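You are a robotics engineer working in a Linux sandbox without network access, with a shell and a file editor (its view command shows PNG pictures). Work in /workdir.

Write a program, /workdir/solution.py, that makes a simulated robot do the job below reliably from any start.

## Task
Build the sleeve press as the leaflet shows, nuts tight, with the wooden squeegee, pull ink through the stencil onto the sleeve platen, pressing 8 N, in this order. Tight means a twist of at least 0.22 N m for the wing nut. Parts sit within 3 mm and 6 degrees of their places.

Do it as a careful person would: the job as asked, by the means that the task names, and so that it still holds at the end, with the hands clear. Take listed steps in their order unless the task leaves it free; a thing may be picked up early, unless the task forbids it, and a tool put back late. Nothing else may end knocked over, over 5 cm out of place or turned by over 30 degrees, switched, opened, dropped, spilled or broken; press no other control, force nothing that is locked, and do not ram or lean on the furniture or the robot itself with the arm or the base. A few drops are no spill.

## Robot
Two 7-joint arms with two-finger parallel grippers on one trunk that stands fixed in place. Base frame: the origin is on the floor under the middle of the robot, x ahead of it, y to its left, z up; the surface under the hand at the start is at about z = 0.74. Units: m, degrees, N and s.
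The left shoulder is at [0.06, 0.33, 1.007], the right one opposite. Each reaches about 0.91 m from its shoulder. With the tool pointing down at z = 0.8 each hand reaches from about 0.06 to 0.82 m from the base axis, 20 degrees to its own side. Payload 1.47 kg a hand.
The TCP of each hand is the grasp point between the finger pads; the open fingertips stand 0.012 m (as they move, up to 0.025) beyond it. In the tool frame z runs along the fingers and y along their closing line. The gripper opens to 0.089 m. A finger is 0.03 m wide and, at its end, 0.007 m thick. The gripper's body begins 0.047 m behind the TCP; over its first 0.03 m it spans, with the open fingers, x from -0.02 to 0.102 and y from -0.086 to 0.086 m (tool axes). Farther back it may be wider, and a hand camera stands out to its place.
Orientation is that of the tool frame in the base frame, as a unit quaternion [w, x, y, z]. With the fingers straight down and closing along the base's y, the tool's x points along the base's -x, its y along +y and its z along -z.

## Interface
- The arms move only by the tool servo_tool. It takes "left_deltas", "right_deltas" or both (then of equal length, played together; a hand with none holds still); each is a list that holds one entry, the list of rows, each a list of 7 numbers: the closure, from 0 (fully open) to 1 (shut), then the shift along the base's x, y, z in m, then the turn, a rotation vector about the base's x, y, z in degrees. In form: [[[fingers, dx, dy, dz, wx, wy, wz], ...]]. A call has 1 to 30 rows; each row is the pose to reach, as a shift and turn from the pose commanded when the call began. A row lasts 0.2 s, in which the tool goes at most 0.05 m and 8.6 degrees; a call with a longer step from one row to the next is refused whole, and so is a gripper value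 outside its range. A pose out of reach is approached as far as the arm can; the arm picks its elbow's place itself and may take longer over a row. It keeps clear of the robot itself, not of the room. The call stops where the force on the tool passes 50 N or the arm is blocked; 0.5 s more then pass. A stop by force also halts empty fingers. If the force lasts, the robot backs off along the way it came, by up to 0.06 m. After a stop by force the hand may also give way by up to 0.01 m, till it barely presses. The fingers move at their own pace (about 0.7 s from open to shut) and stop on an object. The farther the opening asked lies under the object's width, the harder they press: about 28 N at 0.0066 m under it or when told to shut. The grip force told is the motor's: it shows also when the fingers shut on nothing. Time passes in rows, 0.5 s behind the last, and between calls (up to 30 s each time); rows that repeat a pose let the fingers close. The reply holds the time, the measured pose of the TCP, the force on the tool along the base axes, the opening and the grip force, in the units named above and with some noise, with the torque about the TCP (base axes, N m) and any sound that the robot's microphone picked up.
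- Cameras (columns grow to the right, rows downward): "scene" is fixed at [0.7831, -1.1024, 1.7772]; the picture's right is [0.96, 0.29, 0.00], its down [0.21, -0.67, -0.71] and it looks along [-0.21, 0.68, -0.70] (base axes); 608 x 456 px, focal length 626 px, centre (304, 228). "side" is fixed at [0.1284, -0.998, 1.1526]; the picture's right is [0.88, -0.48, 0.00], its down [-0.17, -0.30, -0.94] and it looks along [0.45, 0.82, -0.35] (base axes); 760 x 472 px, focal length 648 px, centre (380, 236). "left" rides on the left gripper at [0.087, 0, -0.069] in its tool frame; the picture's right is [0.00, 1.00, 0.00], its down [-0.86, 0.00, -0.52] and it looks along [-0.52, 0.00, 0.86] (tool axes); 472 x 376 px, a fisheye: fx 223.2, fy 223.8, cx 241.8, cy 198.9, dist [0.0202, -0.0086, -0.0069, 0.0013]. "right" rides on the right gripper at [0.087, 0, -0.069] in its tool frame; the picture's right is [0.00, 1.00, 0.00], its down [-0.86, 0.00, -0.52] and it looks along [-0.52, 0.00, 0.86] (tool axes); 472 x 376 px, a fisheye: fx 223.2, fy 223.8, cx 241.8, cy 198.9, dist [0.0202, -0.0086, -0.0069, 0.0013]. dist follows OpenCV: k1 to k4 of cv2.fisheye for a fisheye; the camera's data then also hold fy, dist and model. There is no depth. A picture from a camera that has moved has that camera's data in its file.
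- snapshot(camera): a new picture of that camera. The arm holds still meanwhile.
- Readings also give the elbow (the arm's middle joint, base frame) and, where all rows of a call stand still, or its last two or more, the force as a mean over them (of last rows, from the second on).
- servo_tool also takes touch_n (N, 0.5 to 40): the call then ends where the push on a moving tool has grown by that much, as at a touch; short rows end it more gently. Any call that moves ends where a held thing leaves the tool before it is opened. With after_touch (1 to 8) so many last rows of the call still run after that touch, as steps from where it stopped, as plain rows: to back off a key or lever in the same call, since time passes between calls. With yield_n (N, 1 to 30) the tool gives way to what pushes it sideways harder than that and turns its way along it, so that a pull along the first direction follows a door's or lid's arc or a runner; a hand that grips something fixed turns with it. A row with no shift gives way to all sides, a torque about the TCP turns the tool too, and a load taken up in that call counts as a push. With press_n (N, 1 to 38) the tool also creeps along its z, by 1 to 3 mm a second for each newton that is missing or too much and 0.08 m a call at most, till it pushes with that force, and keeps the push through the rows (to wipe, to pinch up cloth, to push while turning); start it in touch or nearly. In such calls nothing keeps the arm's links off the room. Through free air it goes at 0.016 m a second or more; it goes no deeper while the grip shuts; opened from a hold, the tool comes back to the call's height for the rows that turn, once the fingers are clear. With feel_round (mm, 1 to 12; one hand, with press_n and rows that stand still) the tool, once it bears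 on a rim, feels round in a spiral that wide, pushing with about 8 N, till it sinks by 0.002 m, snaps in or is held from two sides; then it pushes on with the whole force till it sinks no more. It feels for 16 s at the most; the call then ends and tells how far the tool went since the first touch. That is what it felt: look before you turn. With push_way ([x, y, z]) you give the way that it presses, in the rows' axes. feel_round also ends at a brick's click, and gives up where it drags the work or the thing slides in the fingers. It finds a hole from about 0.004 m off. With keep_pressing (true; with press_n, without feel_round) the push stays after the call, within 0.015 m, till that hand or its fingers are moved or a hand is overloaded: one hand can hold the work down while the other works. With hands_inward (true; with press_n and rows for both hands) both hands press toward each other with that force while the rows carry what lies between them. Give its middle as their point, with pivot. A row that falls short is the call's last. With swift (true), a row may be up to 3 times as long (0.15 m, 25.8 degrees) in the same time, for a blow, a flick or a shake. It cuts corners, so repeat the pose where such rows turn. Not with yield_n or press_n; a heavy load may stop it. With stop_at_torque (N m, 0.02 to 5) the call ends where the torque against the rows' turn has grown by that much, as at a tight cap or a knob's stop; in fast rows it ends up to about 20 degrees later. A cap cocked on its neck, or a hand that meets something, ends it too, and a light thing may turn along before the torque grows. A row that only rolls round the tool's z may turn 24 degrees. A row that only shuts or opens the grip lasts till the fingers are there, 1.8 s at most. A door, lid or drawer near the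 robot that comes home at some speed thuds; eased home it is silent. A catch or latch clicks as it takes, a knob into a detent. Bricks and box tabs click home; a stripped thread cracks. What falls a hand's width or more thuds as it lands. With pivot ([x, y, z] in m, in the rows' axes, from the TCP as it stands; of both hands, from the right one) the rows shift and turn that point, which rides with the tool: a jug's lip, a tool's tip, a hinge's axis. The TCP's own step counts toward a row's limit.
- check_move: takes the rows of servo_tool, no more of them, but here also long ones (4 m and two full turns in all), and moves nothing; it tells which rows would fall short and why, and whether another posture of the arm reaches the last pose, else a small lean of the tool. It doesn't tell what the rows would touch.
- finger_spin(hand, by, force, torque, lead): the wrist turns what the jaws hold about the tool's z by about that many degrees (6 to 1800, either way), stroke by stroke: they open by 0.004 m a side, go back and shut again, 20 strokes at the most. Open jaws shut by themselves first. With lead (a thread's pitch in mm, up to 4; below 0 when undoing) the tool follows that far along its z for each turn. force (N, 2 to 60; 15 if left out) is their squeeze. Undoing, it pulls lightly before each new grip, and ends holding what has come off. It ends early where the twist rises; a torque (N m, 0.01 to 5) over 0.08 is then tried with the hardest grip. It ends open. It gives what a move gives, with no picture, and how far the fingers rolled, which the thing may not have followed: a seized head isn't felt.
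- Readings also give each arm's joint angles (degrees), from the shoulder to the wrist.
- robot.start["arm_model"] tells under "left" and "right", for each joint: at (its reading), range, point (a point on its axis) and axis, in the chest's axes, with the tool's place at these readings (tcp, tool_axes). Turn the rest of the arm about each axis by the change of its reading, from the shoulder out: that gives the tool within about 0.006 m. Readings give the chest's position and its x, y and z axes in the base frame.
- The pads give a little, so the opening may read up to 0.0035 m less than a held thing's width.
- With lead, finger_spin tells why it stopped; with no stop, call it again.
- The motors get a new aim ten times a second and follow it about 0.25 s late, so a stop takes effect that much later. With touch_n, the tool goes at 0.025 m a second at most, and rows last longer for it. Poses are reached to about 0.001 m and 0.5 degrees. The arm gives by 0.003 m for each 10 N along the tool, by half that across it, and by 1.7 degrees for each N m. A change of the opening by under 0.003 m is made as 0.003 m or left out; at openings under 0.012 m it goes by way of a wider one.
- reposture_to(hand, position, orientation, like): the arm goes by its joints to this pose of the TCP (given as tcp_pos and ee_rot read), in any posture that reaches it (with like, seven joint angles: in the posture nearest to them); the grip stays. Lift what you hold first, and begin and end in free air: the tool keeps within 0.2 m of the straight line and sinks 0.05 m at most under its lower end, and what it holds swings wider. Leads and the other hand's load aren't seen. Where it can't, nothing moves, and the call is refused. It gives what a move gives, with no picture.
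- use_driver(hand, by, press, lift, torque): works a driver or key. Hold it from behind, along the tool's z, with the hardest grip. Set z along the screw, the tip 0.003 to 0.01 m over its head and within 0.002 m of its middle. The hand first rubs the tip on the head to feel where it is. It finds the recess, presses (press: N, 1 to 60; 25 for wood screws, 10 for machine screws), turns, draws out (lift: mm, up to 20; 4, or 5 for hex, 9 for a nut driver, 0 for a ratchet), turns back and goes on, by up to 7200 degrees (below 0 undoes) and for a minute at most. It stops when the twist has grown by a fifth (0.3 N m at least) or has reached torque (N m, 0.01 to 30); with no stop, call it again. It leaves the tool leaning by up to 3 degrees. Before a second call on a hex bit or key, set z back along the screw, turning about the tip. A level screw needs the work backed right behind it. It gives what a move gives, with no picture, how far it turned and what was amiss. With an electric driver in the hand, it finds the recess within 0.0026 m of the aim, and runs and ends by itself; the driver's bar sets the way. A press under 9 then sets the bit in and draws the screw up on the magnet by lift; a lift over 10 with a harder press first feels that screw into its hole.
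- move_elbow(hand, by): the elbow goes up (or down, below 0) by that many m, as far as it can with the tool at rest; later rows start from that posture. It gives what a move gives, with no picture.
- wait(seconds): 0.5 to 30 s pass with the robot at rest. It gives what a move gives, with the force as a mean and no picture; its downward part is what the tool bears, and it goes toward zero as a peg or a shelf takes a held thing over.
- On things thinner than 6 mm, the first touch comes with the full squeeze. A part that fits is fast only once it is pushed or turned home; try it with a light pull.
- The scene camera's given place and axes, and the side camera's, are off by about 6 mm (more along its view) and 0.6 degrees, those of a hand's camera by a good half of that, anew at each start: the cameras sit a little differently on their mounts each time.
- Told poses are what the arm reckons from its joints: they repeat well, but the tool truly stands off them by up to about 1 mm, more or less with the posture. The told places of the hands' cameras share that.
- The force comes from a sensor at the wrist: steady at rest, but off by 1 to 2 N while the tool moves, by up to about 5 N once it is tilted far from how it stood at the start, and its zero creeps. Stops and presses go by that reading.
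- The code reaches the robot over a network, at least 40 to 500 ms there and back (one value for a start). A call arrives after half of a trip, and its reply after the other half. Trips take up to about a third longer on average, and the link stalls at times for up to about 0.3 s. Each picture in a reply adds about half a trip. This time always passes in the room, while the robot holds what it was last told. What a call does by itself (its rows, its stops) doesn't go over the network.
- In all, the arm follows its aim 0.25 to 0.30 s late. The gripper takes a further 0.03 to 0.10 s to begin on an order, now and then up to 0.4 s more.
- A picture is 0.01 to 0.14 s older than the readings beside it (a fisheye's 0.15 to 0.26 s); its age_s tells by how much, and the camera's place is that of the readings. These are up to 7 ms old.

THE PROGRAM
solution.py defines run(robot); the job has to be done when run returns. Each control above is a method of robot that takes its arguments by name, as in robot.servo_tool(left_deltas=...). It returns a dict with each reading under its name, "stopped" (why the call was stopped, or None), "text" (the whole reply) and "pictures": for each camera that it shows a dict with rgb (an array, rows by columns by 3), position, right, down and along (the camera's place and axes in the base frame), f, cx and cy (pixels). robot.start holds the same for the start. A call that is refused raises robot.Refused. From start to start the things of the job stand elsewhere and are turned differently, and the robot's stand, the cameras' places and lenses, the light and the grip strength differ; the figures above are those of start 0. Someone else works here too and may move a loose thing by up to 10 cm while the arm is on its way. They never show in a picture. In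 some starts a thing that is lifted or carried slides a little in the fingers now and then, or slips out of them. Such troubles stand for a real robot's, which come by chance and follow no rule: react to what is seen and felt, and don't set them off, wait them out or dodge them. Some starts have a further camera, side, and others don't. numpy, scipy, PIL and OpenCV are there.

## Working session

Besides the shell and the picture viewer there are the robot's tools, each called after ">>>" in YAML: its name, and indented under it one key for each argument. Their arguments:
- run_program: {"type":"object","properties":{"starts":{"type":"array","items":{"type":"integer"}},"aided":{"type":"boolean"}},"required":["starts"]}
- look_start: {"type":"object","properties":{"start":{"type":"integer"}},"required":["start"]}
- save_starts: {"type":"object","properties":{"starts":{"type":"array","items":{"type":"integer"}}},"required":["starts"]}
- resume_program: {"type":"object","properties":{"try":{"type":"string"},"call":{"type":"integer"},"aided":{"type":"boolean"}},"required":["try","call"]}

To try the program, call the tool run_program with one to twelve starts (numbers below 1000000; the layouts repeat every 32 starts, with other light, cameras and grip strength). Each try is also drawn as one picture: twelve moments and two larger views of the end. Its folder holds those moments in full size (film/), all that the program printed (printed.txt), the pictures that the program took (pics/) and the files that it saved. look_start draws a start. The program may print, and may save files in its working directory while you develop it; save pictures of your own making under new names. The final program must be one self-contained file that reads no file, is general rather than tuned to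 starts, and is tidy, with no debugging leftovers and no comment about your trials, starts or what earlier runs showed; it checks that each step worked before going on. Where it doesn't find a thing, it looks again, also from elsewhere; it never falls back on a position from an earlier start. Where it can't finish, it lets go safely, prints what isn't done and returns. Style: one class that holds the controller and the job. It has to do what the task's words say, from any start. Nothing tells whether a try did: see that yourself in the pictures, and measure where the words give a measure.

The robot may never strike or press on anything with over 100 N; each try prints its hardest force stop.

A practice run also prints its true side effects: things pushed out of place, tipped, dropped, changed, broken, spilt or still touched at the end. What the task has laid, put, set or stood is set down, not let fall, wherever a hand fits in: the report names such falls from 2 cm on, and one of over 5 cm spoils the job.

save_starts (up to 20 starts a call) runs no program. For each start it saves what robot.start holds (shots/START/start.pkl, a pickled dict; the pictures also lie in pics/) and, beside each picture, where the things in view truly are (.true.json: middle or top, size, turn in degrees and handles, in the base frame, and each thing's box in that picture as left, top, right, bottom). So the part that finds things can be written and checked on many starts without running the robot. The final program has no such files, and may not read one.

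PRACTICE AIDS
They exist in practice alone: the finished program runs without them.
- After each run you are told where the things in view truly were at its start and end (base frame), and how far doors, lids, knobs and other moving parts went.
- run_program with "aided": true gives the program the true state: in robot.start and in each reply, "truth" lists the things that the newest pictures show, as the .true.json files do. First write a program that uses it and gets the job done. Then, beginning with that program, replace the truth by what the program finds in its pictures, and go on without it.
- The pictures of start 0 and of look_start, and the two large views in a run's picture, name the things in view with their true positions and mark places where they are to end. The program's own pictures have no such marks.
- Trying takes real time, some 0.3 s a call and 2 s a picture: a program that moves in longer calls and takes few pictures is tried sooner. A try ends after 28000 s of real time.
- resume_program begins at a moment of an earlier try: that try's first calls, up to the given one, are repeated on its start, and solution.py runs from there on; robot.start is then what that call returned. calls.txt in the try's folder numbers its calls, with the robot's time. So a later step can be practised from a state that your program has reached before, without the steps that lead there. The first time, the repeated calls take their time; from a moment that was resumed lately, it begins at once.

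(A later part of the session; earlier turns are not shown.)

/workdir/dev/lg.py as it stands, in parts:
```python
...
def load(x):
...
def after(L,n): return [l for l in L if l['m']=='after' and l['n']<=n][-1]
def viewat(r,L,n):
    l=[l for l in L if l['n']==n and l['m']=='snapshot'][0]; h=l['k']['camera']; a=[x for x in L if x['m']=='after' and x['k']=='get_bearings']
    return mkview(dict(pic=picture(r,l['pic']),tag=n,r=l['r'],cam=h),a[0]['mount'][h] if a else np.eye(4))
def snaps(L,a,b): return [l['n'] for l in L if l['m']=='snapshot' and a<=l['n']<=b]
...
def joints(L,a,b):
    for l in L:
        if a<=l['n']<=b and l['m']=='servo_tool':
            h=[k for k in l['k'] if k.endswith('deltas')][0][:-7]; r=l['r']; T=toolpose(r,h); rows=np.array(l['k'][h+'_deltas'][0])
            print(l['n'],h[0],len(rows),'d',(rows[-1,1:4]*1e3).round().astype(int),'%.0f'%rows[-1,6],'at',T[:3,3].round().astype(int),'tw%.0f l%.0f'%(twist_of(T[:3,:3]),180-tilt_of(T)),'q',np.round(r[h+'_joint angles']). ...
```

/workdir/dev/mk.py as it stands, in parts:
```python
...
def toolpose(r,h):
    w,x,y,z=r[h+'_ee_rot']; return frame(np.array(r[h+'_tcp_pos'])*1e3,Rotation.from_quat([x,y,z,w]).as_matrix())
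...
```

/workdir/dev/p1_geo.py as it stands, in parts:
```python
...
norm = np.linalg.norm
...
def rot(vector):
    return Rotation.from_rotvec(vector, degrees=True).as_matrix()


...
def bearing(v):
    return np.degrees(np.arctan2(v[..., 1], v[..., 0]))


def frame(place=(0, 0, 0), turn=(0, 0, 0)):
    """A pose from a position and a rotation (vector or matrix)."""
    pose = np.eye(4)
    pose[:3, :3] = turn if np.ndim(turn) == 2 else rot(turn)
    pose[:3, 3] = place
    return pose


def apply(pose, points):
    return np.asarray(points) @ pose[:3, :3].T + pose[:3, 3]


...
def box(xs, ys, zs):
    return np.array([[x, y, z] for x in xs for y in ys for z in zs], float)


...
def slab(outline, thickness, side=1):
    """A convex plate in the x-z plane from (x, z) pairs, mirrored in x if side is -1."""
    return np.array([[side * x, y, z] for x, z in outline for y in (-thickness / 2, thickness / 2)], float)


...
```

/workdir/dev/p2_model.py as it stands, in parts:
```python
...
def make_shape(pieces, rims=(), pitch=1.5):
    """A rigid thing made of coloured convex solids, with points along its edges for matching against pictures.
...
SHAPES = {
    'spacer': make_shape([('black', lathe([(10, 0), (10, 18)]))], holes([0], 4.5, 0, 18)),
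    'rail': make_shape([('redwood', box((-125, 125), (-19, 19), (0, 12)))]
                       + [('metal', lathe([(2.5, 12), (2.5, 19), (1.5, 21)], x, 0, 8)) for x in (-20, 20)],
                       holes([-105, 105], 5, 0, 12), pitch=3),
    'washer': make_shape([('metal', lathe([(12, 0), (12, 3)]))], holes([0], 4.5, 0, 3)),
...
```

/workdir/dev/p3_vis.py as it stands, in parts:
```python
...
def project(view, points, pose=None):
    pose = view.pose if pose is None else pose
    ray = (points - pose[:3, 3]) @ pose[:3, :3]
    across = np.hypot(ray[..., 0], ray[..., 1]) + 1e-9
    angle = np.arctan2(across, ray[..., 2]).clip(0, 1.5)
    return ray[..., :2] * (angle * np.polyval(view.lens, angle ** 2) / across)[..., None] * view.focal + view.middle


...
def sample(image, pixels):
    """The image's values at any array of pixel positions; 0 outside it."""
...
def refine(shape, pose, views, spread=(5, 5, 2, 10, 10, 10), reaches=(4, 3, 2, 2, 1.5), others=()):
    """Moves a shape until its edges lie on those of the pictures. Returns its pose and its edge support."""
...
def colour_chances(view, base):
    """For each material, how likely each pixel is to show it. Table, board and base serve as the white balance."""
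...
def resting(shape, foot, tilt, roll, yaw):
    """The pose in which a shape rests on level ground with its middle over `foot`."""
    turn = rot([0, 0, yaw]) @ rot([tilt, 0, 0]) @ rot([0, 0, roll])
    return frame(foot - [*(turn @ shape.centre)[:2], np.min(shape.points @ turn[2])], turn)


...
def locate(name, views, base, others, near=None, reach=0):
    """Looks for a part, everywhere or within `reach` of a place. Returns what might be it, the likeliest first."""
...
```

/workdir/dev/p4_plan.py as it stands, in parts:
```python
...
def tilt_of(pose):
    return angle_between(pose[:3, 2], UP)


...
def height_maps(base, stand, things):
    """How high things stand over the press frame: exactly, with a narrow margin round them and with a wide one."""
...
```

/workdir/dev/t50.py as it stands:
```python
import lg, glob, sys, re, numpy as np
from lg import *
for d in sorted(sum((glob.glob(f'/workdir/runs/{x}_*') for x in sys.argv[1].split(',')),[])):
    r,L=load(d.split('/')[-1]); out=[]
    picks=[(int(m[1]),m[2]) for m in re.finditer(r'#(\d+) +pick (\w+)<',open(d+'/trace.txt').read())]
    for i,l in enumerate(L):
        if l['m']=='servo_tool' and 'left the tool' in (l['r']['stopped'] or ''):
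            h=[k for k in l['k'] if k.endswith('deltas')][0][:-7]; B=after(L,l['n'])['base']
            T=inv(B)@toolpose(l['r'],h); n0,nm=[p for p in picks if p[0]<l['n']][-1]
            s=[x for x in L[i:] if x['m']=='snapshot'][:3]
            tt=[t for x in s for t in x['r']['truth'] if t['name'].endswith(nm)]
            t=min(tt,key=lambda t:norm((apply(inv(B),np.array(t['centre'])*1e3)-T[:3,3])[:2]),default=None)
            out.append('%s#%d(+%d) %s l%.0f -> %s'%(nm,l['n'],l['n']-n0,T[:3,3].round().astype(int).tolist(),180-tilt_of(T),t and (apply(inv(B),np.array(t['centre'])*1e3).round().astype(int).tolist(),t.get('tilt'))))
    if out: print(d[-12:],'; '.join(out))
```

```bash
cd /workdir/dev; grep -n 'get there' ../runs/030_start391/trace.txt | cut -c1-80; python - <<'E'
import lg,re
r,L=lg.load('030_start391')
for m in re.finditer(r'#(\d+) +!! (\w+) the hand does not',open(r+'/trace.txt').read()):
    n=int(m[1]); print(m[2]); lg.joints(L,n-5,n+1)
E
python - <<'E'
import lg,glob,numpy as np
from lg import *
R=[]
for d in sorted(glob.glob('/workdir/runs/02[78]_*')+glob.glob('/workdir/runs/030_*')):
    r,L=load(d.split('/')[-1])
    for l in L:
        if l['m']=='servo_tool':
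            h=[k for k in l['k'] if k.endswith('deltas')][0][:-7]; s=1 if h=='left' else -1
            T=toolpose(l['r'],h); w=apply(T,[0,0,-247]); sh=np.array([60,330*s,1007]); e=np.array(l['r'][h+'_elbow'])*1e3
            R.append((-s*bearing(w-sh),-s*bearing(T[:3,3]-sh),w[0],w[1]*s,w[2],e[0],e[1]*s,e[2],180-tilt_of(T),int(d.split('start')[-1]),l['n']))
R=np.array(R); np.save('/tmp/R.npy',R)
for a in range(20,90,5):
    m=(R[:,0]>=a)&(R[:,0]<a+5)
    if m.any():
        X=R[m]; d=np.hypot(X[:,5],X[:,6]); k=d.argmin(); print(a,m.sum(),len(set(X[:,9])),'min elbow r %.0f'%d[k],X[k].round().astype(int).tolist())
E
```

```text
94: 281.5 #165  !! insert the hand does not get there
422:1042.6 #626  !! pick the hand does not get there
insert
160 r 6 d [ 0  0 91] 0 at [ 696 -270  870] tw90 l14 q [141, -58, -116, 78, -38, 69, -67] e [292, -457, 1144]  
161 r 10 d [  9 302   1] 0 at [708 -13 870] tw91 l14 q [176, -80, -92, 48, -71, 85, -47] e [352, -301, 1055]  OUT
163 r 4 d [-67  48   1] -1 at [641  34 872] tw90 l14 q [168, -79, -91, 69, -71, 81, -33] e [352, -336, 1063]  
165 r 1 d [37  1 -1] 0 at [672  35 870] tw90 l14 q [176, -79, -93, 56, -71, 83, -39] e [352, -301, 1059]  OUT
166 r 8 d [  26 -306    0] -1 at [ 696 -270  871] tw90 l14 q [136, -80, -87, 76, -69, 87, -56] e [305, -491, 1059]  
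pick
622 l 30 d [ -1 -46   0] 131 at [382 315 868] tw-51 l1 q [-113, 43, 116, 151, -44, 60, -14] e [34, 516, 1238]  
623 l 19 d [ -1 -26   0] -130 at [381 288 868] tw179 l0 q [-95, 66, 110, 149, -61, 79, -126] e [86, 595, 1141]  
625 l 30 d [ 1 23  0] -131 at [381 311 868] tw49 l0 q [-129, 29, 132, 154, -28, 51, 74] e [20, 442, 1280]  
626 l 17 d [ 1 13  0] 130 at [382 325 867] tw173 l0 q [-175, 20, 175, 155, -2, 45, 175] e [9, 339, 1300]  OUT
627 l 17 d [-53 145 215] -128 at [ 330  470 1082] tw45 l0 q [-134, 57, 138, 126, -34, 101, 58] e [-71, 515, 1200]  
20 2730 34 min elbow r 101 [22, 22, 338, 219, 1022, -41, 92, 1155, 0, 349, 255]
25 2756 34 min elbow r 127 [29, 29, 447, 118, 1118, 36, 122, 1218, 0, 343, 626]
30 2164 34 min elbow r 46 [33, 6, 439, 83, 1002, 20, 41, 1064, 58, 13, 706]
35 1563 34 min elbow r 149 [38, 38, 461, 19, 1121, 68, 133, 1230, 0, 13, 666]
40 1096 32 min elbow r 79 [45, 45, 417, -21, 1053, 19, 77, 1159, 1, 3, 492]
45 839 29 min elbow r 56 [46, 13, 327, 52, 870, -16, 53, 1085, 69, 342, 619]
50 315 25 min elbow r 109 [51, 51, 469, -176, 1035, 102, 38, 1047, 0, 13, 296]
55 206 24 min elbow r 39 [56, 32, 357, -103, 880, 0, 39, 1017, 69, 10, 605]
60 122 13 min elbow r 68 [64, 37, 283, -124, 882, 1, 68, 1135, 69, 390, 134]
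65 62 11 min elbow r 50 [65, 43, 303, -200, 910, -21, 45, 1036, 64, 393, 656]
70 76 6 min elbow r 62 [71, 71, 274, -284, 1033, 31, 54, 1115, 0, 347, 70]
75 31 3 min elbow r 61 [75, 54, 221, -286, 918, -36, 50, 976, 69, 400, 310]
```

```bash
cd /workdir/dev && python - <<'E'
import numpy as np
R=np.load('/tmp/R.npy'); r=np.hypot(R[:,5],R[:,6]); d=R[:,0]-R[:,1]
m=R[:,8]>45
for nm,mm in(('wrist inward',m&(d>0)),('wrist outward',m&(d<0))):
    print(nm,mm.sum())
    for a in range(-70,80,15):
        k=mm&(R[:,0]>=a)&(R[:,0]<a+15)
        if k.any(): print('  ',a,k.sum(),'elbow r',np.percentile(r[k],[0,25,50]).round(),'z',np.percentile(R[k,7],[0,25,50]).round())
m=R[:,8]<=45
print('steep')
for a in range(20,80,5):
    k=m&(R[:,0]>=a)&(R[:,0]<a+5)
    if k.any():
        c=np.sqrt(r**2+(R[:,7]-950).clip(0)**2); j=np.flatnonzero(k)[c[k].argmin()]; print('  ',a,k.sum(),np.percentile(c[k],[0,5,50]).round(),R[j].round().astype(int).tolist())
E
```

```text
wrist inward 345
   20 40 elbow r [ 46.  99. 309.] z [1035. 1147. 1227.]
   35 64 elbow r [ 56. 111. 302.] z [1069. 1110. 1196.]
   50 152 elbow r [ 39. 112. 228.] z [ 944. 1096. 1169.]
   65 89 elbow r [ 50.  70. 167.] z [ 976. 1068. 1181.]
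wrist outward 425
   -70 20 elbow r [382. 447. 457.] z [1172. 1220. 1263.]
   -55 56 elbow r [422. 546. 580.] z [ 931. 1056. 1127.]
   -40 33 elbow r [364. 429. 490.] z [ 943. 1091. 1220.]
   -25 72 elbow r [322. 376. 419.] z [ 950. 1203. 1242.]
   -10 179 elbow r [301. 425. 458.] z [ 935. 1133. 1181.]
   5 65 elbow r [291. 383. 455.] z [ 935. 1027. 1158.]
steep
   20 2725 [228. 359. 449.] [22, 22, 338, 219, 1022, -41, 92, 1155, 0, 349, 255]
   25 2751 [243. 322. 434.] [28, 28, 320, 190, 1114, -99, 116, 1139, 0, 349, 249]
   30 2134 [250. 335. 437.] [31, 31, 520, 58, 1147, 95, 81, 1166, 0, 324, 39]
   35 1558 [278. 332. 429.] [37, 37, 529, -17, 1115, 124, 96, 1179, 0, 347, 94]
   40 1074 [214. 342. 419.] [45, 45, 520, -129, 1031, 145, 59, 1096, 0, 400, 217]
   45 802 [144. 295. 386.] [49, 49, 472, -142, 1114, 92, 38, 1054, 2, 13, 427]
   50 282 [131. 194. 413.] [51, 51, 472, -180, 1035, 106, 36, 1018, 2, 13, 431]
   55 141 [ 84. 279. 399.] [56, 57, 402, -185, 1034, 38, 33, 1017, 0, 324, 577]
   60 68 [284. 310. 407.] [62, 61, 386, -280, 1089, 216, 97, 1107, 28, 19, 102]
   65 40 [226. 279. 353.] [69, 69, 280, -254, 1115, 17, 79, 1161, 0, 347, 67]
   70 39 [173. 176. 347.] [71, 71, 277, -285, 1028, 34, 53, 1111, 0, 347, 72]
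   75 1 [379. 379. 379.] [76, 75, 195, -197, 1113, 105, 186, 1263, 0, 402, 514]
```

View /workdir/start0/pics/000_side.png

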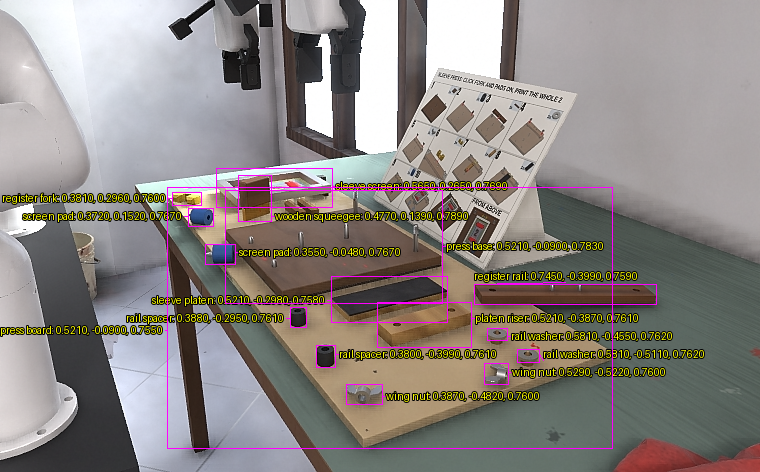

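```bash
cd /workdir/dev; cp p3_vis.py bak_p3_030.txt; cp p4_plan.py bak_p4_030.txt; cp p5_job.py bak_p5_030.txt; cp p2_model.py bak_p2_030.txt; cat t47.py; python - <<'E'
import lg, numpy as np
from lg import *
for run,n0,n1,T in(('030_start410',818,830,lambda B:B@resting(SHAPES['squeegee'],np.array([-112,565,-30.]),90,0,0)),('030_start408',835,841,None),('030_start410',800,812,None)):
    r,L=load(run); V=[viewat(r,L,n) for n in snaps(L,n0,n1)]; B=after(L,n1)['base']
    t=[t for t in V[-1].truth if 'squeegee' in t['name']][0]; c=np.array(t['centre'])*1e3
    for w,ch in((28,4),(29,3),(29.5,2),(30,2),(30,4)):
        S=make_shape([('redwood',slab([(-w,25),(w,25),(w,75-ch),(w-ch,75),(-w+ch,75),(-w,75-ch)],22)),('yellow',box((-30,30),(-4,4),(0,25)))],pitch=2)
        best=0
        for yaw in(0,90,180,270):
          for roll in (0,90):
            R=rot([0,0,t['yaw']+yaw])@rot([t.get('tilt',0),0,0])@rot([0,0,roll]); P=frame(c-R@S.centre,R)
            best=max(best,refine(S,P,V[-3:],(3,3,2,2,2,4),(3,2,2,1.5))[1])
        print(run,n0,w,ch,'%.2f'%best,end=' | ')
    print()
E
grep -h "stage><" ../runs/0{27,28,30}_*/trace.txt | sed 's/.*stage><//' | awk '$1>-50&&$1<120&&$2>295&&$2<415' | cut -c1-30
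```

```text
from lg import *
def case(x,n,name,k=8):
    r,L=load(x); a=[l for l in L if l['m']=='after' and l['n']>=n][0]; B=a['base']; V=[viewat(r,L,s) for s in snaps(L,0,n)[-k:]]
    return V,B,a
if __name__=='__main__':
  rows=[]
  for x,n,name,c,k,size in (('029_start371',230,'nut',(46,-70,8),8,90),('029_start369',137,'nut',(-169,-431,-18),8,90),('029_start369',55,'nut',(-169,-431,-18),14,90)):
    V,B,a=case(x,n,name,k); c=apply(B,c)
    V.sort(key=lambda v:-sharpness(v,c)*sample(v.usable,project(v,c[None]))[0])
    print([(v.tag,round(float(sharpness(v,c)*sample(v.usable,project(v,c[None]))[0]),2)) for v in V[:4]])
    rows.append(np.hstack([crop(v,c,size,150) for v in V[:3]]+[crop(v,c,size,150,img=np.dstack([(evidence(v,B,'metal',[])+1)*127]*3).astype('float32')) for v in V[:3]]))
  cv2.imwrite('../view/a.png',np.vstack(rows))
030_start410 818 28 4 0.79 | 030_start410 818 29 3 0.74 | 030_start410 818 29.5 2 0.78 | 030_start410 818 30 2 0.73 | 030_start410 818 30 4 0.73 | 
030_start408 835 28 4 0.19 | 030_start408 835 29 3 0.19 | 030_start408 835 29.5 2 0.19 | 030_start408 835 30 2 0.19 | 030_start408 835 30 4 0.19 | 
030_start410 800 28 4 0.52 | 030_start410 800 29 3 0.47 | 030_start410 800 29.5 2 0.45 | 030_start410 800 30 2 0.43 | 030_start410 800 30 4 0.44 | 
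41.3 342.3 34.5|64> c2.3) F [ 
41.9 362.3 41.2|64> c2.3) F [ 
41.2 343.3 41.5|69> c2.6) F [ 
41.8 363.2 35.1|69> c2.3) F [ 
40.6 322.3 34.5|64> c2.1) F [ 
41.9 362.3 34.5|64> c2.3) F [ 
40.6 322.3 36.8|64> c2.4) F [ 
```

```bash
cd /workdir/dev && cat sub.py && cat t18.py | head -40; cat t21.py | head -30; python - <<'E'
import lg, numpy as np, glob
from lg import *
# how redwood the base top and the fitted rail look, and how metal/black/yellow/blue the wooden parts look
for d in sorted(glob.glob('/workdir/runs/030_*'))[:12]:
    r,L=load(d.split('/')[-1]); a=[l for l in L if l['m']=='after' and l['k']=='confirm'][2]; B=a['base']
    ns=snaps(L,a['n']-6,a['n'])+snaps(L,10,28)[-2:]; o=[]
    for n in ns:
        v=viewat(r,L,n); c=colour_chances(v,B)
        def m(P,k):
            px=project(v,apply(B,P)); u=sample(v.usable,px)>0
            return np.mean(sample(c[k],px)[u]>0.5) if u.any() else -1
        base=box(range(-120,70,4),range(-130,131,4),[0]); rail=box(range(90,121,3),range(-90,91,3),[30])
        o.append('%.2f'%m(base,'redwood')+('/%.2f m%.2f'%(m(rail,'redwood'),m(rail,'metal')) if n>60 else ''))
    print(d[-3:],o)
E
```

```text
def sub(f,a,b,n=1):
    s=open(f).read(); assert s.count(a)==n,(f,a,s.count(a)); open(f,'w').write(s.replace(a,b))
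def cut(f,a,b,new):
    s=open(f).read(); i=s.index(a); j=s.index(b,i); open(f,'w').write(s[:i]+new+s[j:])
from mk import *
CAL=pickle.load(open('cal.pkl','rb')); REF=pickle.load(open('ref.pkl','rb'))
import time
COUNT=dict(screen=1,rail=1,platen=1,squeegee=1,riser=1,pad=2,fork=1,spacer=2,washer=2,nut=2)
for r in RUNS[int(sys.argv[1]):int(sys.argv[2])]:
    L=log(r); V=[mkview(l,CAL[(r,l['cam'])][0]) for l in L if l['tag'] in('survey','spin')]; B=CAL[(r,'right')][1]
    others=[]; o=[]; t0=time.time()
    TR=[t for l in L if l['tag'] in('survey','spin') for t in l['r']['truth']]
    for k,n in COUNT.items():
        F=locate(k,V,B,others)
        for i,f in enumerate(F[:n+1]):
            c=apply(f.pose,SHAPES[k].centre); t=min([t for t in TR if t['name'].endswith(k)],key=lambda t:norm(c-np.array(t['centre'])*1e3))
            d=norm(c-np.array(t['centre'])*1e3); ti=angle_between(f.pose[:3,2],UP)
            o.append(('' if i<n else '~')+'%s %.0f+%.0f'%(k[:3],f.agreement*100,f.support*100)+(' **d%.0f t%.0f/%d'%(d,ti,t['tilt']) if (i<n and (d>3 or abs(ti-t['tilt'])>10)) else ''))
            if i<n: others.append((SHAPES[k],f.pose))
        if len(F)<n: o.append('**MISSING '+k)
    print(r[-3:],round(time.time()-t0),', '.join(o))
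from mk import *
CAL=pickle.load(open('cal.pkl','rb')); REF=pickle.load(open('ref.pkl','rb'))
import time
out=[]
for r in RUNS[int(sys.argv[1])::2]:
    L=log(r)
    for (rr,h,tag),(k,T,s,t) in REF.items():
        if rr!=r: continue
        m,B=CAL[(r,h)]; V=[mkview(l,m) for l in L if l['tag']==tag and l['cam']==h]; c=np.array(t['centre'])*1e3
        others=[(SHAPES[kk],TT) for (r2,h2,t2),(kk,TT,_,_) in REF.items() if r2==r and (h2,t2)!=(h,tag)]
        t0=time.time(); F=locate(k,V,B,others,c+[5,-5,0],25+SHAPES[k].radius*.5); dt=time.time()-t0
        if not F: print('**none',r[-3:],tag); continue
        f=F[0]; e=f.centre-c; ti=angle_between(f.pose[:3,2],UP); ax=angle_between(f.pose[:3,2],T[:3,2])
        out.append((r,h,tag,k,f,t))
        if norm(e)>2.8 or abs(ti-t['tilt'])>6 or f.merit<1.25 or (ax>8 and k!='spacer'): print(r[-3:],k,'%.2f+%.2f'%(f.agreement,f.support),e.round(1),'tilt %.0f/%d ax %.0f'%(ti,t['tilt'],ax),'%.1fs'%dt)
pickle.dump(out,open('/tmp/loc%s.pkl'%sys.argv[1],'wb'))
390 ['0.01/0.65 m0.01', '0.01/0.97 m0.01', '0.01', '0.01']
391 ['0.00/0.90 m0.01', '0.01/0.94 m0.00', '0.01', '0.01']
393 ['0.01/0.64 m0.01', '0.00/0.96 m0.01', '0.01', '0.01']
395 ['0.01/0.49 m0.02', '0.01/0.93 m0.01', '0.01', '0.01']
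396 ['0.01/0.54 m0.01', '0.00/0.95 m0.01', '0.01', '0.01']
398 ['0.00/0.82 m0.00', '0.01/0.95 m0.00', '0.01', '0.01']
400 ['0.01/0.75 m0.00', '0.00/0.96 m0.01', '0.01', '0.01']
402 ['0.01/0.67 m0.01', '0.01/0.95 m0.01', '0.01', '0.01']
408 ['0.01/0.68 m0.01', '0.01/0.96 m0.01', '0.01', '0.01']
409 ['0.01/0.88 m0.01', '0.01/0.96 m0.00', '0.01', '0.01']
410 ['0.01/0.66 m0.00', '0.00/0.96 m0.00', '0.01', '0.01']
414 ['0.00/0.42 m0.04', '0.00/0.93 m0.01', '0.01', '0.01']
```

```bash
cd /workdir/dev && cat > t51.py <<'E'
# close-look regression on logged inspections: t51.py runs out [half]
import lg, glob, sys, re, time, inspect as I
from lg import *
NEW='ground' in I.signature(locate).parameters; out={}
D=sorted(sum((glob.glob(f'/workdir/runs/{x}_*') for x in sys.argv[1].split(',')),[]))
for d in D[int(sys.argv[3])::2]:
    r,L=load(d.split('/')[-1]); tr=open(d+'/trace.txt').read()
    for m in re.finditer(r'#(\d+) +inspect (\w+)<(\S+) (\S+) (\S+)\|[^\n]*\n[^\n]*#(\d+) +locate',tr):
        n0,name,n1=int(m[1]),m[2],int(m[6]); a=after(L,n0); B=a['base']; V=[viewat(r,L,n) for n in snaps(L,n0+1,n1)]
        if len(V)!=3: continue
        c=apply(B,[float(m[k]) for k in(3,4,5)]); P=[p for p in a['parts'] if p['pose'] is not None]
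        me=min((p for p in P if p['name']==name),key=lambda p:norm(p['pose'][:3,3]-c),default=None)
        others=[(SHAPES[p['name']],p['pose']) for p in P if p is not me]; t0=time.process_time()
        F=locate(name,V,height_maps(B,frame((290,0,-30)),others),c,130) if NEW else locate(name,V,B,others,c,130)
        F=sorted(F,key=lambda f:norm(f.centre-c)/500-f.merit); T=[t for v in V for t in v.truth if t['name'].endswith(name)]
        if not F or not T: out[d[-3:],n1,name]=None; continue
        f=F[0]; t=min(T,key=lambda t:norm(f.centre-np.array(t['centre'])*1e3))
        out[d[-3:],n1,name]=(round(f.agreement,2),round(f.support,2),round(norm(f.centre-np.array(t['centre'])*1e3),1),round(tilt_of(f.pose)),t.get('tilt'),round(time.process_time()-t0,1))
pickle.dump(out,open(f'/tmp/{sys.argv[2]}{sys.argv[3]}.pkl','wb'))
E
export OMP_NUM_THREADS=1; time (python t51.py 030,028 old 0 & python t51.py 030,028 old 1; wait); (python t18.py 0 6 > /tmp/t18old0.txt & python t18.py 6 12 > /tmp/t18old1.txt; wait); cat /tmp/t18old?.txt | grep -o '[a-z]* [0-9+]* \*\*[^,]*\|\*\*MISS[^,]*' | wc -l
```

```text
17
real	4m12.524s
user	8m0.508s
sys	0m8.140s
```

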